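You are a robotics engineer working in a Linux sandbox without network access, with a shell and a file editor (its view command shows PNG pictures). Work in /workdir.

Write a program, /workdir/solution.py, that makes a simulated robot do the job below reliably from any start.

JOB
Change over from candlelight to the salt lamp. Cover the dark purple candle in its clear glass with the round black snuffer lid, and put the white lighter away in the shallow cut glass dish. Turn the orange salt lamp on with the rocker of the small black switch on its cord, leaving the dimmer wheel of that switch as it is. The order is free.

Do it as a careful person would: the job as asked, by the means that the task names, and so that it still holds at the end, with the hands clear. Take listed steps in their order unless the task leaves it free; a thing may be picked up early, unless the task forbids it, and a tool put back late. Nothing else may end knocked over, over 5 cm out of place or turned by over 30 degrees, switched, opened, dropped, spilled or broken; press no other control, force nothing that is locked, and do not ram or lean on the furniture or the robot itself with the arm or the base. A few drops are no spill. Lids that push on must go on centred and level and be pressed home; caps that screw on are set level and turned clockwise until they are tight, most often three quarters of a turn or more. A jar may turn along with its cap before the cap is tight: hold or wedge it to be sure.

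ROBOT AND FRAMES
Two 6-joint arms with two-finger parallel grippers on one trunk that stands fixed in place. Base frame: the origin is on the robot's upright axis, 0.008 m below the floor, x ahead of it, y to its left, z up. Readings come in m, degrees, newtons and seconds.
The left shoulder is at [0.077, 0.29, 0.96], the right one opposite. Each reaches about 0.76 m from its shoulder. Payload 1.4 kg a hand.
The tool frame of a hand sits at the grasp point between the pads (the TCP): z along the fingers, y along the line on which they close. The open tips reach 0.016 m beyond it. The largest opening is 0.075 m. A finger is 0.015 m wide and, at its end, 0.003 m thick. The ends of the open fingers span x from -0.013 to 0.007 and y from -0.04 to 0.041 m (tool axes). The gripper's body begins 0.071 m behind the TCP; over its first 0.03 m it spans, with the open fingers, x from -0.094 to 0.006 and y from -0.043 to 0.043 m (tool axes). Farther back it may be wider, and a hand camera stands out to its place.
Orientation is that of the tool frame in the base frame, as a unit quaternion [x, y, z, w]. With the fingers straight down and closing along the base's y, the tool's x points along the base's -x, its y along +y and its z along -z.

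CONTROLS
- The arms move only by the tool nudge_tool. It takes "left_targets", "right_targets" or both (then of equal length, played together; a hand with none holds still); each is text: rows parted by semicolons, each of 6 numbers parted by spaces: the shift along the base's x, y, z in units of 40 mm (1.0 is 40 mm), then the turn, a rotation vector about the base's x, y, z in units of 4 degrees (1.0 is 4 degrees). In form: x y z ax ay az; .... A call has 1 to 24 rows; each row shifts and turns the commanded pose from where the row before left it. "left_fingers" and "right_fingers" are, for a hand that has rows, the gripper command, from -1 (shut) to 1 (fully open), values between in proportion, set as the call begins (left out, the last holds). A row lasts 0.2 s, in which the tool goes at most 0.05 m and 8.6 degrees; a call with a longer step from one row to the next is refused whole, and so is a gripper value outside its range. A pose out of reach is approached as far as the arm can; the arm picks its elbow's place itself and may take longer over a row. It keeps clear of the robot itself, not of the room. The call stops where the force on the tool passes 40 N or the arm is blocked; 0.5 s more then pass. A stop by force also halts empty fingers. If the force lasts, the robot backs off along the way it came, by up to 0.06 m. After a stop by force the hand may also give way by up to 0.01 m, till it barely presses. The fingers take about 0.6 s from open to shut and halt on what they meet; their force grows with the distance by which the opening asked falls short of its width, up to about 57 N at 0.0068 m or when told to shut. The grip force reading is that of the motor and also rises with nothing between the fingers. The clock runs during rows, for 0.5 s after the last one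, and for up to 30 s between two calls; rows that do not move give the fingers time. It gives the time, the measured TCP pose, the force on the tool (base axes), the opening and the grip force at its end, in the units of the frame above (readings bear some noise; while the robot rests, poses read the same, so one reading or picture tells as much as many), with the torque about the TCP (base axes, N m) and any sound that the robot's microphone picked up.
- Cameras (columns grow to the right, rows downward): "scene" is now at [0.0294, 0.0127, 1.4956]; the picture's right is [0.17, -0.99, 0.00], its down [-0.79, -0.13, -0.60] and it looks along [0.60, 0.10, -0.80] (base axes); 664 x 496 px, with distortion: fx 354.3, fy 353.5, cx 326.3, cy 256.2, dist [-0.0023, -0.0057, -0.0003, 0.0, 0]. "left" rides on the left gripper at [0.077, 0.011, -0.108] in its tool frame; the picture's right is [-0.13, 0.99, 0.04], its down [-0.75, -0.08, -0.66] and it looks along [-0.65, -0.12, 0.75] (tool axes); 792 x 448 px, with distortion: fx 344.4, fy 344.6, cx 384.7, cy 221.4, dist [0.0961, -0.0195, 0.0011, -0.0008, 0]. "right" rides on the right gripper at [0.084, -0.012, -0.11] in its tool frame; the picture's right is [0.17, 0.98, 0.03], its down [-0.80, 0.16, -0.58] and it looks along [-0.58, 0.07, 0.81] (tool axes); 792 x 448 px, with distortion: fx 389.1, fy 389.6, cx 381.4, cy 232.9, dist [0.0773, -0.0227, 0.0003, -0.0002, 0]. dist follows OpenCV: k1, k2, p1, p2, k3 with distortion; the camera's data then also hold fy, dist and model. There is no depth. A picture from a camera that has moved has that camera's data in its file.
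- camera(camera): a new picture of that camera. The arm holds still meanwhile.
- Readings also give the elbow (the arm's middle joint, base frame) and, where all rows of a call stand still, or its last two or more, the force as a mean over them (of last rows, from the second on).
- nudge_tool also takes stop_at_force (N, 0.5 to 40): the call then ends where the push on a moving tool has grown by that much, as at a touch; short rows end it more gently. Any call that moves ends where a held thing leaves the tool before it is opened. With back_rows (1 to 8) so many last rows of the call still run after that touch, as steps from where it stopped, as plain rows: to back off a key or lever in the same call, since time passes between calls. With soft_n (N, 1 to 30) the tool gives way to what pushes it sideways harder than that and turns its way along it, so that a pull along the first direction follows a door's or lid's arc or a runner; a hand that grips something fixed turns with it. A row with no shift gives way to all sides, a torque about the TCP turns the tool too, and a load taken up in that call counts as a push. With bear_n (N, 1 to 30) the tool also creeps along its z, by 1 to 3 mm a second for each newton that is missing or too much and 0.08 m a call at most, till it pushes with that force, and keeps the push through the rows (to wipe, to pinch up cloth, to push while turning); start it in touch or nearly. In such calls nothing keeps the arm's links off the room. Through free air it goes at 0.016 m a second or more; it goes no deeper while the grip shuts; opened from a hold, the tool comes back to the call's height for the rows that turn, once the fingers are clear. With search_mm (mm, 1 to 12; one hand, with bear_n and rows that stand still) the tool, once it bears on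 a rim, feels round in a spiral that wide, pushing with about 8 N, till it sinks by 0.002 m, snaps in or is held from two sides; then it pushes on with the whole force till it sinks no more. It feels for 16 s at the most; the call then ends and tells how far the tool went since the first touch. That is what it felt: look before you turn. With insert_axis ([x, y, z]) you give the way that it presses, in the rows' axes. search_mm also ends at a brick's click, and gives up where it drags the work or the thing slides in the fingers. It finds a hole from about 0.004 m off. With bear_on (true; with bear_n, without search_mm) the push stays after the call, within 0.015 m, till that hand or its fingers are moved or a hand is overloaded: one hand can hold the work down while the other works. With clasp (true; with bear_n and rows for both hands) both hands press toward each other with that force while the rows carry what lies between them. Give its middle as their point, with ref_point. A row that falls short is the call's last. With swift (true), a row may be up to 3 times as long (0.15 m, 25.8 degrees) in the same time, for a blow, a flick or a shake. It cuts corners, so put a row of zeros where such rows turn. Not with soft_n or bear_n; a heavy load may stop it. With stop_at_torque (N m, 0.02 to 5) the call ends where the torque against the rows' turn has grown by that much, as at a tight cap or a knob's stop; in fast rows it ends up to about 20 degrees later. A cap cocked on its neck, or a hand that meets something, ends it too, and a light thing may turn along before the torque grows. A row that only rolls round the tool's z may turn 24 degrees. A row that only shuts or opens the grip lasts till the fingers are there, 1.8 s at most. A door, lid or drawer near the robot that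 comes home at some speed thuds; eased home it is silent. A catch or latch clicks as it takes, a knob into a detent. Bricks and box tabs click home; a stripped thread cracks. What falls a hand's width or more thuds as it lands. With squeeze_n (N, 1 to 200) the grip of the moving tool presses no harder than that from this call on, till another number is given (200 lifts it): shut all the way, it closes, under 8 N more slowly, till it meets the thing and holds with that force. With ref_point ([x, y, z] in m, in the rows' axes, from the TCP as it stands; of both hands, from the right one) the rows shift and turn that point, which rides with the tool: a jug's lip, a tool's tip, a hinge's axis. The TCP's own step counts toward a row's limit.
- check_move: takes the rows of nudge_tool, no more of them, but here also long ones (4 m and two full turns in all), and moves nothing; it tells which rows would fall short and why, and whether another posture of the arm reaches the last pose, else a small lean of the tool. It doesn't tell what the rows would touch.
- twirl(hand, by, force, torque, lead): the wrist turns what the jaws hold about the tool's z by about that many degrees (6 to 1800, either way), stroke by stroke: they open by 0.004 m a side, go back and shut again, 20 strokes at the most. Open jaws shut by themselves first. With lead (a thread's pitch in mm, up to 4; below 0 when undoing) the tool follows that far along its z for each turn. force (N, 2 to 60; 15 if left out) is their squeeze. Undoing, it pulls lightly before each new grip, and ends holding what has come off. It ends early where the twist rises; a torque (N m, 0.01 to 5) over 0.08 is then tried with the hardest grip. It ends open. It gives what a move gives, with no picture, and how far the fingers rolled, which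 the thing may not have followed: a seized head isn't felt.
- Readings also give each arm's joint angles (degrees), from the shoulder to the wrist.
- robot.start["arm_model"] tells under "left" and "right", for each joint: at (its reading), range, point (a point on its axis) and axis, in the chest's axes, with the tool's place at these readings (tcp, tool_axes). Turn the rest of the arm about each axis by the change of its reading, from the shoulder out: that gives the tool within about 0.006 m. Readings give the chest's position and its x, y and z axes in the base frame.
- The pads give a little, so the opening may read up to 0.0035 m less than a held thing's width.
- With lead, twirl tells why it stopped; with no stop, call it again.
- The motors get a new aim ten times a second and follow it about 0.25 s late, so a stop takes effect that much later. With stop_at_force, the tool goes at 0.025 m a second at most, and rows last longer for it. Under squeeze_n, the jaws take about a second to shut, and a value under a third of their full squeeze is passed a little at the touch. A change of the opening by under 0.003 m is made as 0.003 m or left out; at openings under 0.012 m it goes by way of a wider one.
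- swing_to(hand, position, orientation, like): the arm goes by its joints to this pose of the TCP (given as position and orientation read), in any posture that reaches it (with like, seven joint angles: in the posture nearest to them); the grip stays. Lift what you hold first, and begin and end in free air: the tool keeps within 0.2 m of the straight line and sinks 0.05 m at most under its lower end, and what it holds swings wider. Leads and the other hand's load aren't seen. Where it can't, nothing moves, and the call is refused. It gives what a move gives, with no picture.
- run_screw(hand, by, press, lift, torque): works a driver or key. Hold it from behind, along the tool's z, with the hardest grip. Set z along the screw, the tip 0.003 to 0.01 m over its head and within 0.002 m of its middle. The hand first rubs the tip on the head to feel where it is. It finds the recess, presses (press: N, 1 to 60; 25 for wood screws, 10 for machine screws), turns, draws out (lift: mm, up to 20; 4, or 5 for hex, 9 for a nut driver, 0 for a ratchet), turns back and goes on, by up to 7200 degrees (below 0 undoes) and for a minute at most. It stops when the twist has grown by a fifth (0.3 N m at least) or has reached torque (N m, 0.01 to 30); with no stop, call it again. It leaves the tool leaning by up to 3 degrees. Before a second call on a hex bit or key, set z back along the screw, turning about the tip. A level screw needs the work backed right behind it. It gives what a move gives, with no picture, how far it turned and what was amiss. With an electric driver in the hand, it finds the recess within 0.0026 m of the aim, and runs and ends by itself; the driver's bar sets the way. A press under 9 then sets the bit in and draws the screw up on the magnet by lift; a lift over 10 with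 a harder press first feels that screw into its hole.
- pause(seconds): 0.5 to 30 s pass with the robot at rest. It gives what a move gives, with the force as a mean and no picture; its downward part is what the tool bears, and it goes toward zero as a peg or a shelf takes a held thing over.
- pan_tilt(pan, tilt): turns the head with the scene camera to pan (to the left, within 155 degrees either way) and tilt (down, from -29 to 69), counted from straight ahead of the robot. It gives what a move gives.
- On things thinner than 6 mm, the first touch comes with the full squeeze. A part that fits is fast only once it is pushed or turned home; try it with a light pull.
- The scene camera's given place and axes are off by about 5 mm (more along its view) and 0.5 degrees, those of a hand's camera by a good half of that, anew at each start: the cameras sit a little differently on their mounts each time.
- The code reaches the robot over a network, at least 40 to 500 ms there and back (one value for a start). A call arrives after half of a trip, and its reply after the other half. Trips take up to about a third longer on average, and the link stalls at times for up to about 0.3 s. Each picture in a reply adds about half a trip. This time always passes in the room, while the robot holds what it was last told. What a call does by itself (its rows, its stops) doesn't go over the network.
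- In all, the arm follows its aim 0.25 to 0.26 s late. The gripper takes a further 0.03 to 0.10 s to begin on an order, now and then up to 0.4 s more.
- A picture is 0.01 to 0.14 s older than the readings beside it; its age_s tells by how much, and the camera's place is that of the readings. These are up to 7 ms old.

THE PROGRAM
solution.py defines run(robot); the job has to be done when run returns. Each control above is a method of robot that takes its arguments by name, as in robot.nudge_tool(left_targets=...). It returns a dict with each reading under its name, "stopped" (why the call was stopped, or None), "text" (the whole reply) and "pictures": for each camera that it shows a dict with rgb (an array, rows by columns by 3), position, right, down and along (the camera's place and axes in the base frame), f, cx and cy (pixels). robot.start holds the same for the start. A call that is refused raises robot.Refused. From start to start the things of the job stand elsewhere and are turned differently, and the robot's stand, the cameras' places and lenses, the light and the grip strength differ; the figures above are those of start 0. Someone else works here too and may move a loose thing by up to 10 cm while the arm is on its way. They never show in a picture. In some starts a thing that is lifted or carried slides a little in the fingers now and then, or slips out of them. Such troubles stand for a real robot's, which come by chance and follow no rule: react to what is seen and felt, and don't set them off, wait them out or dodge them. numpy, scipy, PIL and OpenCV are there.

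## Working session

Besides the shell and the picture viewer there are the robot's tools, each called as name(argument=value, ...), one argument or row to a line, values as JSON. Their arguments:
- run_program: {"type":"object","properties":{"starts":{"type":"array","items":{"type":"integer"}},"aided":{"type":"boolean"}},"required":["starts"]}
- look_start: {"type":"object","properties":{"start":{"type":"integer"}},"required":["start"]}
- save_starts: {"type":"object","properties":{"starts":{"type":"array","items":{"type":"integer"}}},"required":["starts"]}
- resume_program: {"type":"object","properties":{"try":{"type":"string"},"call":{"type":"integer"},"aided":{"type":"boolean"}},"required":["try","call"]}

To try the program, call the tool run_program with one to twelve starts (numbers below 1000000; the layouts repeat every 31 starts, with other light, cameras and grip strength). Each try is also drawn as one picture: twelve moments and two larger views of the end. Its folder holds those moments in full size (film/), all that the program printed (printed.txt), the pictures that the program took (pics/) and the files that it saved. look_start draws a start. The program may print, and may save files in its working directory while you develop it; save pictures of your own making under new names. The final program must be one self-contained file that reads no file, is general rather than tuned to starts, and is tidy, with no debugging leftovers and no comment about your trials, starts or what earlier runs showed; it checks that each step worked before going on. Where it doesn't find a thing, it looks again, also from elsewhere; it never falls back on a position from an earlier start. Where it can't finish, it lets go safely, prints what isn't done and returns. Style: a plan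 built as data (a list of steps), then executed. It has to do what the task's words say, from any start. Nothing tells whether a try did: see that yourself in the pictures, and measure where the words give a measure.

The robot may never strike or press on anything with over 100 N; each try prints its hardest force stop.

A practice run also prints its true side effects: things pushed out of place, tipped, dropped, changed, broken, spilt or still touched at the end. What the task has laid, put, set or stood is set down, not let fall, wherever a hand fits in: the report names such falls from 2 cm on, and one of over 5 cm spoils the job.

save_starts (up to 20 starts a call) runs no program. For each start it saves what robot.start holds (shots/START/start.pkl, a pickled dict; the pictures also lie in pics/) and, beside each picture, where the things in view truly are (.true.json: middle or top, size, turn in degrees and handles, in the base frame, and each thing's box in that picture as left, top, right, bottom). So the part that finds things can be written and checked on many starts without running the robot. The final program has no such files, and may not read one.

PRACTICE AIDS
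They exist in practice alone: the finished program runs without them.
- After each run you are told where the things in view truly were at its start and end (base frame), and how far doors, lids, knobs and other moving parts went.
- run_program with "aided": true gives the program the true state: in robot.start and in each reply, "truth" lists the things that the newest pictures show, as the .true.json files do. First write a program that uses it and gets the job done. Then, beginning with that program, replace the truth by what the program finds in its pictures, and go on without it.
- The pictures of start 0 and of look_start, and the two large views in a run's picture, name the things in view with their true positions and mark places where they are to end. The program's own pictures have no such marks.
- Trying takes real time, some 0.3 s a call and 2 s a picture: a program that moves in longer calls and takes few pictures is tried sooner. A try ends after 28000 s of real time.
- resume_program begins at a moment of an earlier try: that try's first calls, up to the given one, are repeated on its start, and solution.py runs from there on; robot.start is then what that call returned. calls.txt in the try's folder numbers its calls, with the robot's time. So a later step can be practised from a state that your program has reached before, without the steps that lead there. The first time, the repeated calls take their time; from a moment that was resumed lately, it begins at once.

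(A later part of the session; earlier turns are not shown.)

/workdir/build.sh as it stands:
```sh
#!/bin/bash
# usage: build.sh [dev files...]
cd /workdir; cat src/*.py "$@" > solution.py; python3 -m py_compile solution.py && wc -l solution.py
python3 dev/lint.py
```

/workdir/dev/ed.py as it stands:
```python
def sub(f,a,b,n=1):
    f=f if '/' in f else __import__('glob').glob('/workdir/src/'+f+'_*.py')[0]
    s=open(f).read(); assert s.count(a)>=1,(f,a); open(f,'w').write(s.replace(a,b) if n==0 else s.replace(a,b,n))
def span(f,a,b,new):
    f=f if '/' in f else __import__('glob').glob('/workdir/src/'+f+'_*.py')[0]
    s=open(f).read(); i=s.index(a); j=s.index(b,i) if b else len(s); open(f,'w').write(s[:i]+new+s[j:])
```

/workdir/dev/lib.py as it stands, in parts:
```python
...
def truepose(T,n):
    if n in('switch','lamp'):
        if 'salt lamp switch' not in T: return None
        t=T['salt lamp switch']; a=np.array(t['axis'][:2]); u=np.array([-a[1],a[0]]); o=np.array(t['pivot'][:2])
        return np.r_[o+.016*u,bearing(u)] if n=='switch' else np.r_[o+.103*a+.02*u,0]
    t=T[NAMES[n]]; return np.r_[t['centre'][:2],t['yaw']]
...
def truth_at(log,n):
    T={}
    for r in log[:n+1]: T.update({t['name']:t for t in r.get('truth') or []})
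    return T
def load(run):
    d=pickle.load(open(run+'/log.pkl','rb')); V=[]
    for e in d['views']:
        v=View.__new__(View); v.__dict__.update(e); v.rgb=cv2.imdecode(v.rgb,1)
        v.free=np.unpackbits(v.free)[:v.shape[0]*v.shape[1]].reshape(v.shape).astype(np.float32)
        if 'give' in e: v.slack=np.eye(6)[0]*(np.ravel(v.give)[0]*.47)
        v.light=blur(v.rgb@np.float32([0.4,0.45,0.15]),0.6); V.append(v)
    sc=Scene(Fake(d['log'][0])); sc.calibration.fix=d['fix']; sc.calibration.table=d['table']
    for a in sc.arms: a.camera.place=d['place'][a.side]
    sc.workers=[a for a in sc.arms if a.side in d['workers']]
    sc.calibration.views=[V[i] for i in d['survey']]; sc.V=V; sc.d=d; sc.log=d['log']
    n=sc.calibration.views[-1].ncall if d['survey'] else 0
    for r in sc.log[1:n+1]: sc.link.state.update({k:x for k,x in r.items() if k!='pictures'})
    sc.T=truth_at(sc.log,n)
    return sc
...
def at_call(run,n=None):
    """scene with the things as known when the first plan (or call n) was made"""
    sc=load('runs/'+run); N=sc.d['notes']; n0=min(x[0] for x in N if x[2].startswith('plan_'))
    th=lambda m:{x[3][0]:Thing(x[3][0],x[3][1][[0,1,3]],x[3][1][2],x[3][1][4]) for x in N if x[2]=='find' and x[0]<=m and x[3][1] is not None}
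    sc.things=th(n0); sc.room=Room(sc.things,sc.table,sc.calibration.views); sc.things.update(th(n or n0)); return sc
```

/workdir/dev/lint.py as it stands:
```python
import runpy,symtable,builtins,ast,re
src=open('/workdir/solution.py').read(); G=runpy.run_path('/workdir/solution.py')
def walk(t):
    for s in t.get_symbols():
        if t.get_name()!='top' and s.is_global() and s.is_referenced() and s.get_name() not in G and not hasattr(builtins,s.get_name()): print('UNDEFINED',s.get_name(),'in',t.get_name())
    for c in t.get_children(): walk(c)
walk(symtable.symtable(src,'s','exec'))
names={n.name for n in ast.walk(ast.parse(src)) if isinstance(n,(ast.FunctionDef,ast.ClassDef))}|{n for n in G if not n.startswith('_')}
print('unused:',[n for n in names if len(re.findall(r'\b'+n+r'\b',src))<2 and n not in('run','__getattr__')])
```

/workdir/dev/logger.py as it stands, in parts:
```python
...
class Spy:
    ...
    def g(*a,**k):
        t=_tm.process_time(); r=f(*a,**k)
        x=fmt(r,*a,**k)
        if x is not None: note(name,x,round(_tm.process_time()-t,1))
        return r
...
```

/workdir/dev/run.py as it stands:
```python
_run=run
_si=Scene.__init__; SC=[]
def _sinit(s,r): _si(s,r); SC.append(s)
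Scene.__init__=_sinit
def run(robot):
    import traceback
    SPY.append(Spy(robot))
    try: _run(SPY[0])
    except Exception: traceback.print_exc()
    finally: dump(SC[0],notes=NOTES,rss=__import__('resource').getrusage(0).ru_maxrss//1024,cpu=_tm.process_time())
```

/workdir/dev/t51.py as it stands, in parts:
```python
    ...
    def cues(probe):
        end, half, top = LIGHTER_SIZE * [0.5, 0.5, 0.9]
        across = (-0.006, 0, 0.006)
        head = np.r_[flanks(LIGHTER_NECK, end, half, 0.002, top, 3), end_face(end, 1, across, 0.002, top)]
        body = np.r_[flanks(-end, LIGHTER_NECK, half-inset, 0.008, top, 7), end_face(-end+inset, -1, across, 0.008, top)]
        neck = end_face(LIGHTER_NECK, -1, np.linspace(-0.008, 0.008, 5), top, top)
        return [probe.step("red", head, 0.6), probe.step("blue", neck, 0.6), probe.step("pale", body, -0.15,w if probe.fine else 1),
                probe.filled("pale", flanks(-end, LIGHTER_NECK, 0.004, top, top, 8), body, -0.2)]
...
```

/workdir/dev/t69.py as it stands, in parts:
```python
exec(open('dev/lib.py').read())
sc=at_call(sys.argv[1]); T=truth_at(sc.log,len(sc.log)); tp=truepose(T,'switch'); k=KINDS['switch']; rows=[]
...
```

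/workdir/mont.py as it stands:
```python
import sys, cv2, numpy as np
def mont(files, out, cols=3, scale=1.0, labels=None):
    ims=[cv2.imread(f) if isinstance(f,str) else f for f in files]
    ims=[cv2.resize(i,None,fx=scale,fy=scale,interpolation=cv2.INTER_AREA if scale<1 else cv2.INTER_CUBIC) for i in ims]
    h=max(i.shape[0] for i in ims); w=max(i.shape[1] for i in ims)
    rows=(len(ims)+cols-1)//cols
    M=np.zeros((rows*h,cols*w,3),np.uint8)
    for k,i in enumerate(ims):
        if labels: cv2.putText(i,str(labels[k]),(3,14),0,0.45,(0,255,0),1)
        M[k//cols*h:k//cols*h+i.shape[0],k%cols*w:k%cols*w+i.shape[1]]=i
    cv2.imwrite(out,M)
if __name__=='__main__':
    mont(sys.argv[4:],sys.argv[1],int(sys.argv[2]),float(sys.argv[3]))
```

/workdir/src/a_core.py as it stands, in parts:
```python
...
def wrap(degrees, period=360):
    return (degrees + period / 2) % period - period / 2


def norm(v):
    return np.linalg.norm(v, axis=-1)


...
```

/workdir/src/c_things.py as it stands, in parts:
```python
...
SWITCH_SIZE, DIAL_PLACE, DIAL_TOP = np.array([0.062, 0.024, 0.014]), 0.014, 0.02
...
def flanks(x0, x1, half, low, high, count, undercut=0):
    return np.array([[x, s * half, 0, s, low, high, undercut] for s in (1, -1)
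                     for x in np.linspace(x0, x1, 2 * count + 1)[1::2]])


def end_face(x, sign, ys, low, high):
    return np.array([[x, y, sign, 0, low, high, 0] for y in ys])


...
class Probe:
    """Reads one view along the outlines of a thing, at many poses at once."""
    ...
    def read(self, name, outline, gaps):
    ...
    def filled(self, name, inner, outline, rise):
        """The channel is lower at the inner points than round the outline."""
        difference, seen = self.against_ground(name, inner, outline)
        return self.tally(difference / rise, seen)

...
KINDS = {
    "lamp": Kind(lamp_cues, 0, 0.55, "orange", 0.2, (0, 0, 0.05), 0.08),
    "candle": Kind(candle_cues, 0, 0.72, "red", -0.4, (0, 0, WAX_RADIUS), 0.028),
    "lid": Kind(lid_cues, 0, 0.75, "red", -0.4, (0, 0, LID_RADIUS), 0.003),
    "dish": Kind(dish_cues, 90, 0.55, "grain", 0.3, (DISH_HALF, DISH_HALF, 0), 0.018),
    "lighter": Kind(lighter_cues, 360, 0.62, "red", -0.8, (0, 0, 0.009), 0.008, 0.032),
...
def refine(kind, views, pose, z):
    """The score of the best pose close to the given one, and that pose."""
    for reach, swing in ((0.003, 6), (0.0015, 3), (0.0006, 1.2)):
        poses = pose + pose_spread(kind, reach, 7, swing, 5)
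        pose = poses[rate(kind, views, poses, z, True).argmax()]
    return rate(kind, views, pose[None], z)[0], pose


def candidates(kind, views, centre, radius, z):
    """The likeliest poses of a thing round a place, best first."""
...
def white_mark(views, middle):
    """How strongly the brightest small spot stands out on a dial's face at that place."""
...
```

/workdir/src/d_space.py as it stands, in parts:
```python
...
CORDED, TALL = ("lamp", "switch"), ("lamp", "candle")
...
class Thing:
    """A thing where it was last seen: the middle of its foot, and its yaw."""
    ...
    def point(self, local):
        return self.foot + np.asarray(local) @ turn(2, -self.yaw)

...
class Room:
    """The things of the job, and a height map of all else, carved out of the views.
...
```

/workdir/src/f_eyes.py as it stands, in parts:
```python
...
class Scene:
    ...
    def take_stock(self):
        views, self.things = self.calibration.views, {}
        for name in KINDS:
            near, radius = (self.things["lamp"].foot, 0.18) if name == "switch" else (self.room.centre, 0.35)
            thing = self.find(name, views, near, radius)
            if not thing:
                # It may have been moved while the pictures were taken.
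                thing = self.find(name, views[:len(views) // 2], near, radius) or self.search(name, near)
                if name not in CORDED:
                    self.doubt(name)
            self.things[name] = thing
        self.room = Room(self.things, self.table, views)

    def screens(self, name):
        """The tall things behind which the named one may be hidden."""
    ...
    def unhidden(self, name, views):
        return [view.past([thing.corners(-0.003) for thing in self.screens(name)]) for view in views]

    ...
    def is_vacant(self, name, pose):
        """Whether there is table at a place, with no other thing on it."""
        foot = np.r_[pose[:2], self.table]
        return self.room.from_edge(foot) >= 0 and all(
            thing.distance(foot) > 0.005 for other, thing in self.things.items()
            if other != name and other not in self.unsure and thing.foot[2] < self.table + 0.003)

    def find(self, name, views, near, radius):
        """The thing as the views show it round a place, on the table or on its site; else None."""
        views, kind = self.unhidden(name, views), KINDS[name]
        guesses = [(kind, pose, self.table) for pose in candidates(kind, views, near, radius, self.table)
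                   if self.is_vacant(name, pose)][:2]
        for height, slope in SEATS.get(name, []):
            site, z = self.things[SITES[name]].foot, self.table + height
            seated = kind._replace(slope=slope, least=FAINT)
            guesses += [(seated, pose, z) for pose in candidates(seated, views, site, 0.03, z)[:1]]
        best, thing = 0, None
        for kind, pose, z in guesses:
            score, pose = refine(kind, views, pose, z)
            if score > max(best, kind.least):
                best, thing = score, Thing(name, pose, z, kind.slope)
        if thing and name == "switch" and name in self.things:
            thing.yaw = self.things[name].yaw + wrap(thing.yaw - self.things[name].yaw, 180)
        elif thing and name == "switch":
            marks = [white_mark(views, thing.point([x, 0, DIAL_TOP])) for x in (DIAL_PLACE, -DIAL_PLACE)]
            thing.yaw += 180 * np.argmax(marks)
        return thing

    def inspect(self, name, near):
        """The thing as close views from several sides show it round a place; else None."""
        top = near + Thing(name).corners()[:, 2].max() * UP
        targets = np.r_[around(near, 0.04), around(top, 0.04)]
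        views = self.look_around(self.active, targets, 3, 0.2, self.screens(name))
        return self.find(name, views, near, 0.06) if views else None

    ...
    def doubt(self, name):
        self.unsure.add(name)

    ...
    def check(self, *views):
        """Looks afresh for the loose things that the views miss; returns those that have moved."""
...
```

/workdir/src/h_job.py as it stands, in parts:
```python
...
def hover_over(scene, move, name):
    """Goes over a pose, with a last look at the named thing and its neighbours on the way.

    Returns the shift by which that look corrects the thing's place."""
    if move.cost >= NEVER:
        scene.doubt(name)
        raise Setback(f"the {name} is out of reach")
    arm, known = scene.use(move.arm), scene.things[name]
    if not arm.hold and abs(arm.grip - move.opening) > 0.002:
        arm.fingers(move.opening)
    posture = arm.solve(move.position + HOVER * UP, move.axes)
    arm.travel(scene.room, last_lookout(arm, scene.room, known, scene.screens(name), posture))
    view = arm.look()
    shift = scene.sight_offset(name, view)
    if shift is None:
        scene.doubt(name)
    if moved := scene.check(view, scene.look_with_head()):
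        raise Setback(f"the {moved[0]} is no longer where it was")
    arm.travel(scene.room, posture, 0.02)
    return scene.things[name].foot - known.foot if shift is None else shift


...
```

View /workdir/tmp.png

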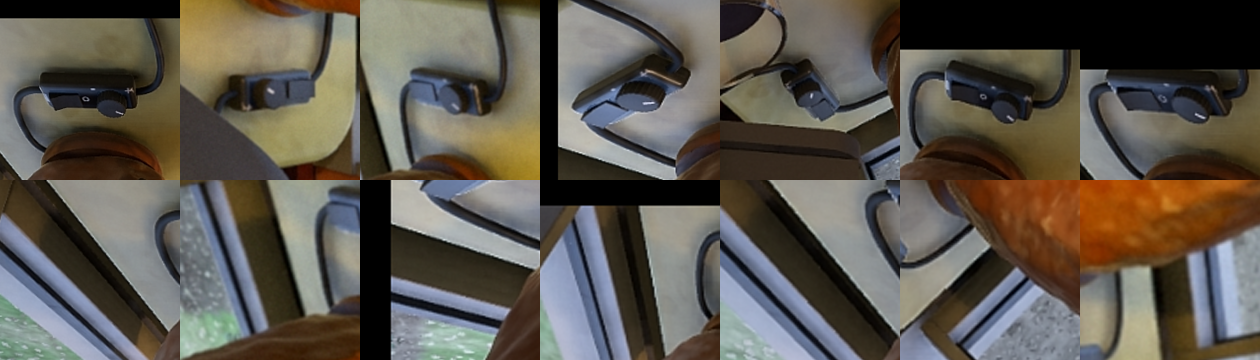

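```bash
cd /workdir && ls runs/*/log.pkl | wc -l; cat > dev/t70.py <<'E'
exec(open('dev/lib.py').read())
for f in sorted(glob.glob('runs/'+sys.argv[1]+'/log.pkl')):
  run=f.split('/')[1]
  try:
    sc=at_call(run); T=truth_at(sc.log,len(sc.log)); S=sc.calibration.views; out=[]
    for n,k in KINDS.items():
        tp=truepose(T if n in CORDED else sc.T,n); V=sc.unhidden(n,S)
        near,rad=(sc.things['lamp'].foot,.18) if n=='switch' else (sc.room.centre,.35)
        R=[refine(k,V,p,sc.table) for p in candidates(k,V,near,rad,sc.table) if sc.is_vacant(n,p)]
        mk=lambda p:'m%.2f/%.2f'%tuple(sorted([float(white_mark(V,Thing('switch',p,sc.table).point([x,0,DIAL_TOP]))) for x in(DIAL_PLACE,-DIAL_PLACE)])[::-1]) if n=='switch' else ''
        good=[r for r in R if norm(r[1][:2]-tp[:2])<.025]; bad=[r for r in R if norm(r[1][:2]-tp[:2])>=.025]
        s=lambda L:'%.2f%s'%((r:=max(L,key=lambda r:r[0]))[0],mk(r[1])) if L else '-'
        out.append('%s %s|%s'%(n[:3],s(good),s(bad)))
    print(run,'  '.join(out),flush=True)
  except Exception as e: print(run,'ERR',repr(e)[:80])
E
(python3 dev/t70.py '03[0-5]*' > /tmp/a.txt &  python3 dev/t70.py '03[6-9]*' > /tmp/b.txt; python3 dev/t70.py '04*' >> /tmp/b.txt; wait); cat /tmp/a.txt /tmp/b.txt
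```

```text
106
030_start15 lam 0.73|-  can 0.94|0.48  lid 0.95|0.69  dis 0.88|0.62  lig 0.94|0.55  swi 0.89m0.54/0.06|0.71m0.13/0.01
030_start18 lam 0.87|0.52  can 0.87|0.53  lid 0.93|0.68  dis 0.93|0.72  lig 0.93|0.56  swi 0.86m0.27/0.03|0.80m0.04/0.03
030_start24 lam 0.83|-  can 0.93|0.47  lid 0.93|0.65  dis 0.86|0.63  lig 0.80|0.51  swi 0.86m0.39/0.04|0.76m0.01/0.01
031_start126 lam 0.81|0.57  can 0.92|0.49  lid 0.94|0.68  dis 0.79|0.64  lig 0.93|0.58  swi 0.90m0.34/0.02|0.74m0.04/0.01
031_start130 lam 0.88|0.57  can 0.91|0.53  lid 0.92|0.64  dis 0.88|0.67  lig 0.91|0.60  swi 0.86m0.42/0.02|0.79m0.10/0.01
031_start136 lam 0.84|-  can 0.91|0.41  lid 0.95|0.66  dis 0.90|0.70  lig 0.83|0.61  swi 0.91m0.49/0.02|0.79m0.01/0.01
031_start138 lam 0.78|-  can 0.91|0.41  lid 0.91|0.67  dis 0.90|0.66  lig 0.94|0.57  swi 0.90m0.23/0.03|0.71m0.03/0.01
031_start140 ERR ValueError('min() iterable argument is empty')
032_start129 lam 0.84|-  can 0.92|0.38  lid 0.95|0.63  dis 0.90|0.60  lig 0.87|0.56  swi 0.89m0.25/0.02|0.72m0.03/0.01
032_start132 lam 0.84|-  can 0.92|0.46  lid 0.93|0.62  dis 0.90|0.71  lig 0.82|0.53  swi 0.87m0.37/0.03|0.71m0.02/0.02
032_start140 lam 0.86|-  can 0.91|0.36  lid 0.88|0.64  dis 0.95|0.72  lig 0.93|0.58  swi 0.85m0.40/0.02|0.69m0.02/0.01
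032_start144 lam 0.71|-  can 0.92|0.53  lid 0.92|0.66  dis 0.84|0.64  lig 0.95|0.64  swi 0.91m0.52/0.03|0.77m0.01/0.01
032_start150 lam 0.82|0.38  can 0.87|0.37  lid 0.93|0.52  dis 0.91|0.62  lig 0.81|0.65  swi 0.83m0.43/0.02|0.67m0.02/0.02
033_start140 lam 0.85|-  can 0.90|0.42  lid 0.89|0.63  dis 0.95|0.72  lig 0.95|0.58  swi 0.86m0.30/0.01|0.73m0.02/0.02
033_start150 lam 0.81|0.49  can -|0.62  lid 0.90|0.55  dis 0.93|0.67  lig 0.96|0.63  swi 0.84m0.37/0.03|0.76m0.05/0.02
033_start154 lam 0.82|-  can 0.88|0.39  lid 0.94|0.64  dis 0.92|0.65  lig 0.92|0.58  swi 0.86m0.15/0.02|0.79m0.03/0.02
033_start158 lam 0.78|-  can 0.95|0.45  lid 0.92|0.65  dis 0.89|0.69  lig 0.94|0.57  swi 0.89m0.26/0.02|0.77m0.07/0.04
033_start166 ERR ValueError('min() iterable argument is empty')
035_start166 ERR ValueError('min() iterable argument is empty')
035_start168 lam 0.80|0.52  can 0.91|0.48  lid 0.96|0.66  dis 0.88|0.71  lig 0.94|0.59  swi 0.93m0.24/0.02|0.83m0.02/0.01
035_start176 lam 0.77|0.44  can 0.88|0.46  lid 0.91|0.63  dis 0.90|0.61  lig 0.96|0.57  swi 0.91m0.39/0.03|0.74m0.07/0.01
035_start177 lam 0.76|-  can 0.93|0.46  lid -|0.66  dis 0.90|0.61  lig 0.95|0.63  swi 0.87m0.25/0.03|0.73m0.35/0.03
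035_start181 lam 0.72|-  can -|0.62  lid 0.94|0.58  dis 0.93|0.69  lig 0.95|0.57  swi 0.89m0.35/0.07|0.79m0.24/0.02
036_start166 lam 0.75|-  can 0.90|0.43  lid 0.84|0.61  dis 0.85|0.61  lig 0.90|0.56  swi 0.85m0.30/0.03|0.75m0.11/0.01
036_start187 lam 0.65|-  can 0.91|0.45  lid 0.89|0.61  dis 0.94|0.70  lig 0.96|0.66  swi 0.78m0.59/0.07|0.78m0.06/0.03
036_start205 lam 0.61|-  can 0.82|0.46  lid 0.88|0.62  dis 0.93|0.69  lig 0.98|0.67  swi 0.85m0.32/0.10|0.79m0.03/0.01
036_start213 lam 0.82|-  can 0.87|0.57  lid 0.96|0.72  dis 0.79|0.61  lig 0.96|0.58  swi 0.94m0.39/0.02|0.83m0.03/0.01
036_start215 lam 0.77|-  can 0.92|0.42  lid 0.96|0.58  dis 0.82|0.67  lig 0.95|0.57  swi 0.91m0.32/0.03|0.84m0.05/0.01
037_start181 lam 0.75|-  can 0.89|0.45  lid 0.94|0.57  dis 0.92|0.71  lig 0.96|0.66  swi 0.89m0.35/0.02|0.78m0.01/0.00
037_start190 lam -|0.82  can -|0.71  lid 0.94|0.68  dis 0.90|0.68  lig 0.95|0.63  swi -|0.92m0.31/0.04
037_start196 lam 0.65|-  can 0.93|0.52  lid 0.93|0.66  dis 0.92|0.65  lig 0.98|0.63  swi 0.66m0.42/0.22|0.68m0.04/0.01
037_start209 lam -|0.78  can -|0.77  lid 0.97|0.50  dis 0.85|0.69  lig 0.94|0.59  swi -|0.93m0.22/0.01
037_start214 lam 0.80|0.51  can 0.93|0.41  lid 0.95|0.65  dis 0.83|0.72  lig 0.92|0.64  swi 0.91m0.33/0.04|0.78m0.15/0.02
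039_start190 lam 0.82|-  can -|0.72  lid 0.94|0.68  dis 0.91|0.66  lig 0.97|0.64  swi 0.93m0.24/0.02|0.82m0.04/0.03
039_start196 lam 0.62|-  can 0.94|0.48  lid 0.92|0.56  dis 0.89|0.64  lig 0.98|0.61  swi 0.90m0.58/0.05|0.70m0.03/0.01
039_start209 lam 0.78|-  can 0.95|0.47  lid 0.97|0.50  dis 0.85|0.69  lig 0.96|0.58  swi 0.93m0.21/0.02|0.78m0.02/0.01
039_start210 lam 0.84|0.54  can 0.96|0.40  lid 0.94|0.56  dis 0.82|0.64  lig 0.92|0.63  swi 0.90m0.12/0.03|0.81m0.05/0.02
039_start216 lam 0.84|0.52  can -|0.60  lid 0.95|0.68  dis 0.77|0.69  lig 0.88|0.55  swi 0.91m0.13/0.02|0.81m0.15/0.01
040_start216 lam 0.84|0.52  can 0.91|0.43  lid 0.96|0.69  dis 0.80|0.69  lig 0.88|0.56  swi 0.91m0.09/0.02|0.79m0.01/0.01
040_start217 lam 0.81|0.49  can 0.96|0.41  lid 0.95|0.66  dis 0.88|0.70  lig 0.97|0.59  swi 0.92m0.25/0.02|0.78m0.01/0.00
040_start226 lam 0.83|0.46  can 0.88|0.43  lid 0.90|0.51  dis 0.91|0.73  lig 0.95|0.63  swi 0.89m0.35/0.03|0.79m0.03/0.01
040_start234 lam 0.83|-  can 0.96|0.37  lid 0.95|0.51  dis 0.88|0.66  lig 0.93|0.66  swi 0.94m0.29/0.03|0.79m0.03/0.02
040_start243 lam 0.84|0.44  can 0.97|0.51  lid 0.93|0.56  dis 0.86|0.74  lig 0.94|0.62  swi 0.95m0.35/0.02|0.82m0.02/0.02
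041_start221 lam 0.86|0.54  can 0.86|0.43  lid 0.92|0.67  dis 0.91|0.69  lig 0.97|0.63  swi 0.81m0.26/0.03|0.81m0.03/0.01
041_start232 lam 0.79|0.49  can 0.92|0.46  lid 0.96|0.71  dis 0.85|0.68  lig 0.92|0.57  swi 0.95m0.30/0.03|0.80m0.02/0.01
041_start235 lam 0.84|0.42  can 0.90|0.41  lid 0.95|0.61  dis 0.93|0.64  lig 0.92|0.51  swi 0.89m0.29/0.02|0.80m0.02/0.02
041_start239 lam 0.77|0.45  can 0.94|0.48  lid 0.94|0.56  dis 0.83|0.64  lig 0.94|0.65  swi 0.82m0.19/0.02|0.74m0.04/0.02
041_start242 lam 0.78|0.37  can 0.87|0.51  lid 0.90|0.56  dis 0.91|0.68  lig 0.93|0.62  swi 0.92m0.26/0.05|0.79m0.06/0.02
```

```bash
cd /workdir && cat > dev/t71.py <<'E'
exec(open('dev/lib.py').read())
def extra(probe):
    end, half, top = SWITCH_SIZE * [0.5, 0.5, 0.9]
    inner=flanks(-end, end, 0.003, top, top, 4); ys=np.linspace(-.012,.012,7)
    O=[end_face(s*(end+.004),s,ys,0.002,top) for s in(1,-1)]+[end_face(s*(end+.02),s,ys,0.002,top) for s in(1,-1)]
    f=flanks(-end,end,half+.012,.002,top,7); O+=[f[:7],f[7:]]
    return [probe.filled('red',inner,o,.25) for o in O]
for run in sys.argv[1:]:
  try:
    sc=at_call(run); T=truth_at(sc.log,len(sc.log)); S=sc.calibration.views; out=[]; n='switch'; k=KINDS[n]; k2=k._replace(cues=extra)
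    tp=truepose(sc.T,n); tp=truepose(T,n) if tp is None else tp; V=sc.unhidden(n,S)
    R=[refine(k,V,p,sc.table) for p in candidates(k,V,sc.things['lamp'].foot,.18,sc.table) if sc.is_vacant(n,p)]
    for s,p in R:
        if s<.66: continue
        sums=sum(np.array(k2.cues(Probe(v,k2,p[None],sc.table,False))) for v in V); c=(sums[:,0]/(sums[:,1]+15)).reshape(3,2).min(1)
        out.append('%s %.2f %s'%('T' if norm(p[:2]-tp[:2])<.025 else 'f',s,c.round(2)))
    print(run,'  '.join(out),flush=True)
  except Exception as e: print(run,'ERR',repr(e)[:80])
E
(python3 dev/t71.py 030_start18 031_start130 033_start154 035_start168 035_start181 036_start187 036_start205 036_start213 036_start215 > /tmp/a.txt &  python3 dev/t71.py 037_start196 037_start214 039_start190 039_start210 039_start216 040_start243 041_start221 041_start239 032_start150 > /tmp/b.txt; wait); cat /tmp/a.txt /tmp/b.txt
```

```text
030_start18 T 0.86 [0.84 0.71 0.86]  f 0.80 [0.82 0.78 0.71]  f 0.78 [0.66 0.53 0.23]
031_start130 T 0.86 [0.9  0.71 0.9 ]  f 0.79 [ 0.06 -0.05  0.44]  f 0.70 [0.56 0.61 0.29]  f 0.70 [0.6  0.26 0.76]
033_start154 T 0.86 [0.71 0.68 0.66]  f 0.79 [0.47 0.23 0.46]  f 0.71 [-0.61 -0.49  0.42]
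035_start168 T 0.93 [0.93 0.93 0.93]  f 0.83 [0.62 0.65 0.41]  f 0.70 [0.3  0.31 0.46]  f 0.71 [-0.33  0.51  0.61]
035_start181 T 0.89 [0.69 0.68 0.71]  f 0.79 [0.62 0.38 0.24]  f 0.75 [ 0.56  0.42 -0.03]  f 0.75 [-0.63 -0.59  0.31]
036_start187 T 0.78 [0.94 0.97 0.61]  f 0.78 [0.33 0.02 0.46]  f 0.70 [-0.02  0.11  0.75]
036_start205 T 0.85 [0.44 0.45 0.99]  f 0.79 [0.8  0.18 0.8 ]  f 0.78 [0.46 0.45 0.78]
036_start213 T 0.94 [0.98 0.98 1.  ]  f 0.83 [0.62 0.59 0.11]
036_start215 T 0.91 [0.91 0.99 0.99]  f 0.84 [0.55 0.71 0.67]  f 0.81 [ 0.36 -0.52 -0.21]  f 0.75 [0.4  0.41 0.42]
037_start196 f 0.68 [0.41 0.51 0.56]  T 0.66 [0.74 0.75 0.75]
037_start214 T 0.91 [0.85 0.85 0.98]  f 0.78 [0.59 0.49 0.11]  f 0.75 [-0.36 -0.12  0.78]  f 0.70 [-0.46 -0.36  0.47]
039_start190 T 0.93 [0.97 0.97 0.99]  f 0.82 [ 0.5   0.2  -0.11]  f 0.72 [-0.35 -0.36  0.3 ]  f 0.71 [ 0.2   0.3  -0.24]
039_start210 T 0.90 [0.98 0.95 0.96]  f 0.81 [0.63 0.78 0.37]  f 0.81 [0.63 0.78 0.38]  f 0.75 [0.8  0.65 0.84]
039_start216 T 0.91 [0.96 0.95 0.94]  f 0.81 [0.74 0.6  0.79]  f 0.70 [-0.41  0.58  0.56]
040_start243 T 0.95 [0.95 0.87 1.  ]  f 0.82 [0.66 0.59 0.07]  f 0.70 [0.5  0.27 0.9 ]  f 0.70 [-0.    0.25 -0.1 ]
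041_start221 f 0.81 [0.51 0.2  0.01]  T 0.81 [0.88 0.85 0.68]  f 0.72 [0.03 0.32 0.11]  f 0.73 [-0.61 -0.51  0.29]
041_start239 T 0.82 [0.9  0.78 0.63]  f 0.74 [ 0.56  0.38 -0.06]  f 0.72 [-0.52 -0.05 -0.19]
032_start150 T 0.83 [0.82 0.82 0.95]  f 0.67 [0.78 0.26 0.33]  f 0.67 [0.47 0.49 0.94]
```

```bash
cd /workdir && python3 - <<'E'
exec(open('/workdir/dev/ed.py').read())
sub('f','''                   if self.is_vacant(name, pose)][:2]''','''                   if self.is_vacant(name, pose)]''')
span('f','''            if score > max(best, kind.least):''','''    def inspect(''','''            guess = Thing(name, pose, z, kind.slope)
            if name == "switch":
                score *= 0.75 + 0.25 * min(self.face_dial(guess, views) / 0.12, 1)
            if score > max(best, kind.least):
                best, thing = score, guess
        return thing

    def face_dial(self, switch, views):
        """Turns a switch's frame toward its dial; returns how plainly the dial's mark shows."""
        known = self.things.get("switch")
        marks = [white_mark(views, switch.point([x, 0, DIAL_TOP])) for x in (DIAL_PLACE, -DIAL_PLACE)]
        if known and norm(known.foot - switch.foot) < 0.02:
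            end = int(abs(wrap(switch.yaw - known.yaw)) > 90)
        else:
            end = np.argmax(marks)
        switch.yaw += 180 * end
        return marks[end]

''')
E
cat > dev/t72.py <<'E'
exec(open('dev/lib.py').read())
for run in sys.argv[1:]:
    sc=at_call(run); T=truth_at(sc.log,len(sc.log)); tp=truepose(sc.T,'switch'); tp=truepose(T,'switch') if tp is None else tp
    del sc.things['switch']; t=sc.find('switch',sc.calibration.views,sc.things['lamp'].foot,.18); out=[None if not t else (((t.pose-tp)[:2]*1000).round(),wrap(t.yaw-tp[2]).round())]
    if t: sc.things['switch']=t
    for x in sc.d['notes']:
        if x[2]=='find' and x[3][0]=='switch' and x[3][2]==3 and x[3][1] is not None and len(out)<6:
            V=sc.V[x[1]-2:x[1]+1]; g=Thing('switch',x[3][1][[0,1,3]],sc.table); out.append((x[3][3],round(float(sc.face_dial(g,sc.unhidden('switch',V))),2),sc.find('switch',V,g.foot,.06) is not None))
    print(run,out,flush=True)
E
(python3 dev/t72.py 041_start221 041_start242 040_start216 036_start187 > /tmp/a.txt &  python3 dev/t72.py 037_start196 039_start190 039_start209 039_start210 035_start181 > /tmp/b.txt; wait); cat /tmp/a.txt /tmp/b.txt; cat dev/t57.py | head -30
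```

```text
041_start221 [(array([0., 0.]), np.float64(-1.0)), (0.81, 0.54, True), (0.83, 0.89, True), (0.77, 0.75, True), (0.82, 0.54, True), (0.87, 0.75, True)]
041_start242 [(array([0., 1.]), np.float64(-1.0)), (0.89, 0.6, True), (0.9, 0.14, True)]
040_start216 [(array([-0., -3.]), np.float64(-0.0))]
036_start187 [(array([0., 1.]), np.float64(1.0))]
037_start196 [None, (0.88, 0.62, True), (0.87, 0.66, True), (0.83, 0.72, True)]
039_start190 [(array([-0., -1.]), np.float64(-1.0))]
039_start209 [(array([2., 0.]), np.float64(-0.0))]
039_start210 [(array([-0., -1.]), np.float64(-2.0))]
035_start181 [(array([ 0., -1.]), np.float64(-1.0))]
exec(open('dev/lib.py').read())
for run in [r for a in sys.argv[1:] for r in sorted(glob.glob('runs/'+a)) if glob.glob(r+'/log.pkl')]:
    d=pickle.load(open(run+'/log.pkl','rb')); L=d['log']; N=d['notes']
    if 'switch' not in d['things']: continue
    out=[]
    for k,n in enumerate(N):
        if n[2]=='plan_press' and n[3]!='NONE':
            T=truth_at(L,n[0]); sw=Thing('switch',truepose(T,'switch'),truth_at(L,len(L))['cord switch']['centre'][2]-.007)
            pose,z=d['things']['switch']; e=(np.r_[pose[:2],z]-sw.foot)@turn(2,sw.yaw)*1000
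            if not out: out.append('surv %s yaw%.0f'%(e.round().astype(int),wrap(pose[2]-sw.yaw)))
            o=[m for m in N[k:] if m[2]=='sight_offset' and m[3][0]=='switch'][:1]; lit=[m[3] for m in N[k:] if m[2]=='lamp_glows'][:1]
            out.append('%s%s'%(None if not o or o[0][3][1] is None else (o[0][3][1]@turn(2,sw.yaw)).round().astype(int),'L' if lit and lit[0] else '-'))
    print(run[5:],'L%d'%(int(run.split('start')[1])%31),' '.join(out).replace('  ',' '))
```

```bash
cd /workdir && python3 - <<'E'
exec(open('/workdir/dev/ed.py').read())
sub('h','''        scene.doubt(name)
        scene.check()
    switch,''','''        scene.doubt(name)
        if name in scene.check():
            scene.chart()
    switch,''')
sub('f','''        self.room = Room(self.things, self.table, views)

    def screens''','''        self.chart()

    def chart(self):
        self.room = Room(self.things, self.table, self.calibration.views)

    def screens''')
E
python3 dev/t57.py '04*'; cat dev/t56.py | head -30; python3 dev/t56.py 041_start242
```

```text
040_start216 L30 surv [-2 2 1] yaw-1 [-1 0 1]L
040_start217 L0 surv [1 0 0] yaw-0 [-1 -1 0]L
040_start226 L9 surv [ 4 -1 0] yaw-1 [ 0 -1 0]L
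040_start234 L17 surv [-1 2 -1] yaw-1 [0 1 0]L
040_start243 L26 surv [1 3 0] yaw-1 [ 1 -2 -1]L
041_start221 L4 
041_start232 L15 surv [0 0 0] yaw0 [0 1 0]L
041_start235 L18 surv [ 0 -1 -1] yaw-1 [0 0 0]L
041_start239 L22 surv [-1 0 1] yaw-1 [ 1 0 -1]L
041_start242 L25 surv [-2 2 -1] yaw2 [0 0 0]- [ 1 -3 0]- [ 2 -4 -2]L
exec(open('dev/lib.py').read())
# press attempts: tip track in the true switch frame (mm)
for run in [r for a in sys.argv[1:] for r in sorted(glob.glob('runs/'+a)) if glob.glob(r+'/log.pkl')]:
    d=pickle.load(open(run+'/log.pkl','rb')); L=d['log']; N=d['notes']
    for k,n in enumerate(N):
        if n[2]!='plan_press' or n[3]=='NONE': continue
        T=truth_at(L,len(L)); tz=T['cord switch']['centre'][2]-.007; sw=Thing('switch',truepose(T,'switch'),tz); s='left' if n[3]['side']=='l' else 'right'
        out=[]; prev=None
        for m in N[k+1:]:
            if m[2]=='lamp_glows': break
            if m[2]=='follow':
                if prev is not None and abs(m[3][1]-prev).max()<1e-4:
                    j,sg=np.array(L[m[0]][s+'_joint angles']),1 if s=='right' else -1
                    q=np.array([sg*j[0],j[1],j[3],j[4],sg*(90-j[5]),sg*j[6]]); p,R=forward(s,true_joints(s,q,d['fix'][s]))
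                    out.append('%s%s'%(((p+lowest_tip(R)-sw.foot)@turn(2,sw.yaw)*1000).round().astype(int),'C' if L[m[0]].get('heard') else ''))
                prev=m[3][1]
        print(run[5:],'t%d r%d'%(n[3]['tilt'],n[3]['q'][5]),'dir',(R[:,2]@turn(2,sw.yaw)).round(1)[:2] if out else '',len(out)-1,' '.join((out[:1]+out[1:-1][-3:])).replace('  ',' '))
041_start242 t40 r85 dir [-0.5 -0.4] 8 [-20 -4 15] [-18 -2  9] [-19 -1  8] [-17 -1  6]
041_start242 t40 r85 dir [-0.5 -0.4] 9 [-18 -7 16] [-16 -4  7] [-17 -3  6] [-15 -1  1]
041_start242 t42 r94 dir [-0.6 -0.3] 6 [-23 -11 17] [-24 -11 11] [-23 -10 10] [-23 -9  5]C
```

```bash
cd /workdir && ./build.sh dev/logger.py dev/run.py
```

```text
2073 solution.py
unused: []
```

run_program(
  starts=[221,255,249,251,256],
  aided=true,
)

```text
start 221: the program ran to its end; ended at 439 s after 239 calls; force stops 0; side effects: none; picture: runs/042_start221/film.png
truly, at the start (base frame, m): candle snuffer lid middle [0.497, -0.033, 0.765], turned -131.0 degrees; glass candle middle [0.591, -0.116, 0.79], turned -129.0 degrees; lighter middle [0.698, -0.066, 0.758], turned -93.0 degrees; cut glass dish middle [0.592, 0.052, 0.763], turned -117.0 degrees; salt lamp switch middle [0.728, -0.252, 0.766], turned to -12.0 degrees (shut -12.0, open 12.0); lipstick cap middle [0.355, 0.082, 0.801], turned -82.0 degrees; lipstick middle [0.355, 0.082, 0.785], turned -82.0 degrees; lipstick cap middle [0.441, 0.129, 0.801], turned -159.0 degrees; lipstick middle [0.441, 0.129, 0.785], turned -159.0 degrees; lipstick cap middle [0.479, 0.092, 0.801], turned -148.0 degrees; lipstick middle [0.479, 0.092, 0.785], turned -148.0 degrees; palette lid middle [0.55, 0.22, 0.763], turned to -0.0 degrees (shut 0.0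, open 135.0); eyeshadow palette middle [0.55, 0.22, 0.756], turned -65.0 degrees; eyeshadow pot lid middle [0.652, 0.2, 0.772], turned -118.0 degrees; eyeshadow pot middle [0.652, 0.2, 0.762], turned -118.0 degrees; nail polish cap middle [0.688, 0.138, 0.789], turned -146.0 degrees
truly, at the end (base frame, m): candle snuffer lid middle [0.603, -0.112, 0.841], turned -143.0 degrees; glass candle middle [0.602, -0.114, 0.79], turned -130.0 degrees; lighter middle [0.589, 0.045, 0.776], turned -148.0 degrees; cut glass dish middle [0.595, 0.054, 0.763], turned -117.0 degrees; salt lamp switch middle [0.727, -0.251, 0.766], turned to 12.0 degrees (shut -12.0, open 12.0)
truly, parts that move: salt lamp switch turns from -12 (shut) to 12 (open) degrees: -12 at the start, -12 to 12 on the way, 12 at the end; palette lid turns from 0 (shut) to 135 (open) degrees: -0 at the start, -0 to -0 on the way, -0 at the end; lighter button slides from 0 (shut) to 4 (open) mm: -0 at the start, -0 to -0 on the way, -0 at the end; dimmer dial turns from -120 (shut) to 120 (open) degrees: 120 at the start, 120 to 120 on the way, 120 at the end

start 255: the program ran to its end; ended at 255 s after 134 calls; force stops 0; side effects: none; picture: runs/042_start255/film.png
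truly, at the start (base frame, m): candle snuffer lid middle [0.322, 0.439, 0.783], turned -173.0 degrees; glass candle middle [0.52, 0.484, 0.808], turned 159.0 degrees; lighter middle [0.411, 0.491, 0.775], turned -110.0 degrees; cut glass dish middle [0.314, 0.531, 0.781], turned -98.0 degrees; salt lamp switch middle [0.662, 0.447, 0.784], turned to -12.0 degrees (shut -12.0, open 12.0); lighter button middle [0.392, 0.458, 0.775], slid to -0.0 (shut 0.0, open 0.004); makeup sponge middle [0.404, 0.654, 0.788]; dimmer dial middle [0.632, 0.445, 0.788], turned to 120.0 degrees (shut -120.0, open 120.0); cord switch middle [0.647, 0.446, 0.777], turned -178.0 degrees; glass lid middle [0.53, 0.656, 0.84], turned -76.0 degrees; salt lamp middle [0.66, 0.546, 0.866], turned -178.0 degrees; cotton swab middle [0.518, 0.661, 0.801], turned -114.0 degrees; cotton swab middle [0.535, 0.651, 0.804], turned -138.0 degrees; cotton swab middle [0.53, 0.656, 0.806], turned -138.0 degrees; cotton swab middle [0.523, 0.659, 0.801], turned -114.0 degrees; cotton swab middle [0.528, 0.657, 0.801], turned -114.0 degrees
truly, at the end (base frame, m): candle snuffer lid middle [0.52, 0.483, 0.859], turned 163.0 degrees; glass candle middle [0.52, 0.484, 0.808], turned 159.0 degrees; lighter middle [0.326, 0.54, 0.794], turned -144.0 degrees; cut glass dish middle [0.314, 0.531, 0.781], turned -98.0 degrees; salt lamp switch middle [0.662, 0.447, 0.784], turned to 12.0 degrees (shut -12.0, open 12.0)
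truly, parts that move: salt lamp switch turns from -12 (shut) to 12 (open) degrees: -12 at the start, -12 to 12 on the way, 12 at the end; lighter button slides from 0 (shut) to 4 (open) mm: -0 at the start, -0 to -0 on the way, -0 at the end; dimmer dial turns from -120 (shut) to 120 (open) degrees: 120 at the start, 120 to 120 on the way, 120 at the end; palette lid turns from 0 (shut) to 135 (open) degrees: -0 at the start, -0 to -0 on the way, -0 at the end

start 249: the program ran to its end; ended at 295 s after 171 calls; force stops 0; side effects: none; picture: runs/042_start249/film.png
truly, at the start (base frame, m): candle snuffer lid middle [0.426, -0.307, 0.767], turned 67.0 degrees; glass candle middle [0.467, -0.47, 0.792], turned 115.0 degrees; lighter middle [0.539, -0.498, 0.76], turned -68.0 degrees; cut glass dish middle [0.554, -0.343, 0.765], turned 34.0 degrees; salt lamp switch middle [0.464, -0.649, 0.768], turned to -12.0 degrees (shut -12.0, open 12.0); lipstick cap middle [0.438, -0.171, 0.803], turned 143.0 degrees; lipstick middle [0.438, -0.171, 0.787], turned 143.0 degrees; lipstick cap middle [0.471, -0.238, 0.803], turned -176.0 degrees; lipstick middle [0.471, -0.238, 0.787], turned -176.0 degrees; lipstick cap middle [0.504, -0.189, 0.803], turned 165.0 degrees; dimmer dial middle [0.461, -0.618, 0.772], turned to 120.0 degrees (shut -120.0, open 120.0); lipstick middle [0.504, -0.189, 0.787], turned 165.0 degrees; cord switch middle [0.462, -0.633, 0.761], turned 96.0 degrees; salt lamp middle [0.563, -0.64, 0.851], turned 95.0 degrees; salt lamp lead middle [0.5, -0.683, 0.759]; palette lid middle [0.6, -0.163, 0.765], turned to -0.0 degrees (shut 0.0, open 135.0)
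truly, at the end (base frame, m): candle snuffer lid middle [0.465, -0.47, 0.843], turned 163.0 degrees; glass candle middle [0.465, -0.469, 0.792], turned 115.0 degrees; lighter middle [0.543, -0.339, 0.778], turned -14.0 degrees; cut glass dish middle [0.553, -0.343, 0.765], turned 35.0 degrees
truly, parts that move: salt lamp switch turns from -12 (shut) to 12 (open) degrees: -12 at the start, -12 to 12 on the way, 12 at the end; dimmer dial turns from -120 (shut) to 120 (open) degrees: 120 at the start, 120 to 120 on the way, 120 at the end; palette lid turns from 0 (shut) to 135 (open) degrees: -0 at the start, -0 to -0 on the way, -0 at the end; sliding window slides from 0 (shut) to 400 (open) mm: 0 at the start, 0 to 0 on the way, 0 at the end; lighter button slides from 0 (shut) to 4 (open) mm: -0 at the start, -0 to -0 on the way, -0 at the end
Setback: the fingers do not hold the lighter

start 251: the program ran to its end; ended at 411 s after 183 calls; force stops 0; side effects: none; picture: runs/042_start251/film.png
truly, at the start (base frame, m): candle snuffer lid middle [0.49, -0.009, 0.77], turned 127.0 degrees; glass candle middle [0.618, -0.112, 0.795], turned -10.0 degrees; lighter middle [0.668, -0.045, 0.763], turned -55.0 degrees; cut glass dish middle [0.605, 0.038, 0.768], turned -154.0 degrees; salt lamp switch middle [0.728, -0.269, 0.771], turned to -12.0 degrees (shut -12.0, open 12.0); lipstick cap middle [0.415, 0.085, 0.806], turned -85.0 degrees; lipstick middle [0.415, 0.085, 0.79], turned -85.0 degrees; lipstick cap middle [0.508, 0.065, 0.806], turned -79.0 degrees; lipstick cap middle [0.51, 0.146, 0.806], turned -115.0 degrees; lipstick middle [0.508, 0.065, 0.79], turned -79.0 degrees; lipstick middle [0.51, 0.146,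 0.79], turned -115.0 degrees; palette lid middle [0.581, 0.211, 0.768], turned to -0.0 degrees (shut 0.0, open 135.0); eyeshadow palette middle [0.581, 0.211, 0.761], turned -68.0 degrees; dimmer dial middle [0.707, -0.247, 0.775], turned to 120.0 degrees (shut -120.0, open 120.0); lighter button middle [0.684, -0.079, 0.763], slid to -0.0 (shut 0.0, open 0.004); cord switch middle [0.717, -0.258, 0.764], turned 133.0 degrees
truly, at the end (base frame, m): candle snuffer lid middle [0.62, -0.112, 0.846], turned 64.0 degrees; glass candle middle [0.618, -0.112, 0.795], turned -10.0 degrees; lighter middle [0.605, 0.052, 0.781], turned -82.0 degrees; cut glass dish middle [0.605, 0.038, 0.768], turned -154.0 degrees; salt lamp switch middle [0.728, -0.27, 0.771], turned to 12.0 degrees (shut -12.0, open 12.0)
truly, parts that move: salt lamp switch turns from -12 (shut) to 12 (open) degrees: -12 at the start, -12 to 12 on the way, 12 at the end; palette lid turns from 0 (shut) to 135 (open) degrees: -0 at the start, -0 to -0 on the way, -0 at the end; dimmer dial turns from -120 (shut) to 120 (open) degrees: 120 at the start, 120 to 120 on the way, 120 at the end; lighter button slides from 0 (shut) to 4 (open) mm: -0 at the start, -0 to -0 on the way, -0 at the end; sliding window slides from 0 (shut) to 400 (open) mm: 0 at the start, 0 to 0 on the way, 0 at the end
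Setback: the lid is no longer where it was

start 256: the program ran to its end; ended at 358 s after 185 calls; force stops 0; side effects: none; picture: runs/042_start256/film.png
truly, at the start (base frame, m): candle snuffer lid middle [0.606, 0.139, 0.774], turned 157.0 degrees; glass candle middle [0.64, -0.057, 0.799], turned 127.0 degrees; lighter middle [0.654, 0.02, 0.766], turned -34.0 degrees; cut glass dish middle [0.55, 0.067, 0.772], turned -120.0 degrees; salt lamp switch middle [0.775, -0.156, 0.775], turned to -12.0 degrees (shut -12.0, open 12.0); lipstick cap middle [0.438, 0.191, 0.81], turned -139.0 degrees; lipstick cap middle [0.453, 0.133, 0.81], turned -106.0 degrees; lipstick middle [0.438, 0.191, 0.794], turned -139.0 degrees; lipstick middle [0.453, 0.133, 0.794], turned -106.0 degrees; lipstick cap middle [0.529, 0.17, 0.81], turned -150.0 degrees; lipstick middle [0.529, 0.17, 0.794], turned -150.0 degrees; palette lid middle [0.547, 0.264, 0.771], turned to -0.0 degrees (shut 0.0, open 135.0); eyeshadow palette middle [0.547, 0.264, 0.765], turned -46.0 degrees; eyeshadow pot lid middle [0.66, 0.207, 0.781], turned -79.0 degrees; eyeshadow pot middle [0.66, 0.207, 0.771], turned -79.0 degrees; lighter button middle [0.681, -0.006, 0.766], slid to -0.0 (shut 0.0, open 0.004)
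truly, at the end (base frame, m): candle snuffer lid middle [0.639, -0.058, 0.85], turned 170.0 degrees; glass candle middle [0.64, -0.057, 0.799], turned 127.0 degrees; lighter middle [0.536, 0.066, 0.784], turned 14.0 degrees; cut glass dish middle [0.549, 0.068, 0.772], turned -120.0 degrees; salt lamp switch middle [0.776, -0.156, 0.775], turned to 12.0 degrees (shut -12.0, open 12.0)
truly, parts that move: salt lamp switch turns from -12 (shut) to 12 (open) degrees: -12 at the start, -12 to 12 on the way, 12 at the end; palette lid turns from 0 (shut) to 135 (open) degrees: -0 at the start, -0 to -0 on the way, -0 at the end; lighter button slides from 0 (shut) to 4 (open) mm: -0 at the start, -0 to -0 on the way, -0 at the end; dimmer dial turns from -120 (shut) to 120 (open) degrees: 120 at the start, 120 to 120 on the way, 120 at the end
```

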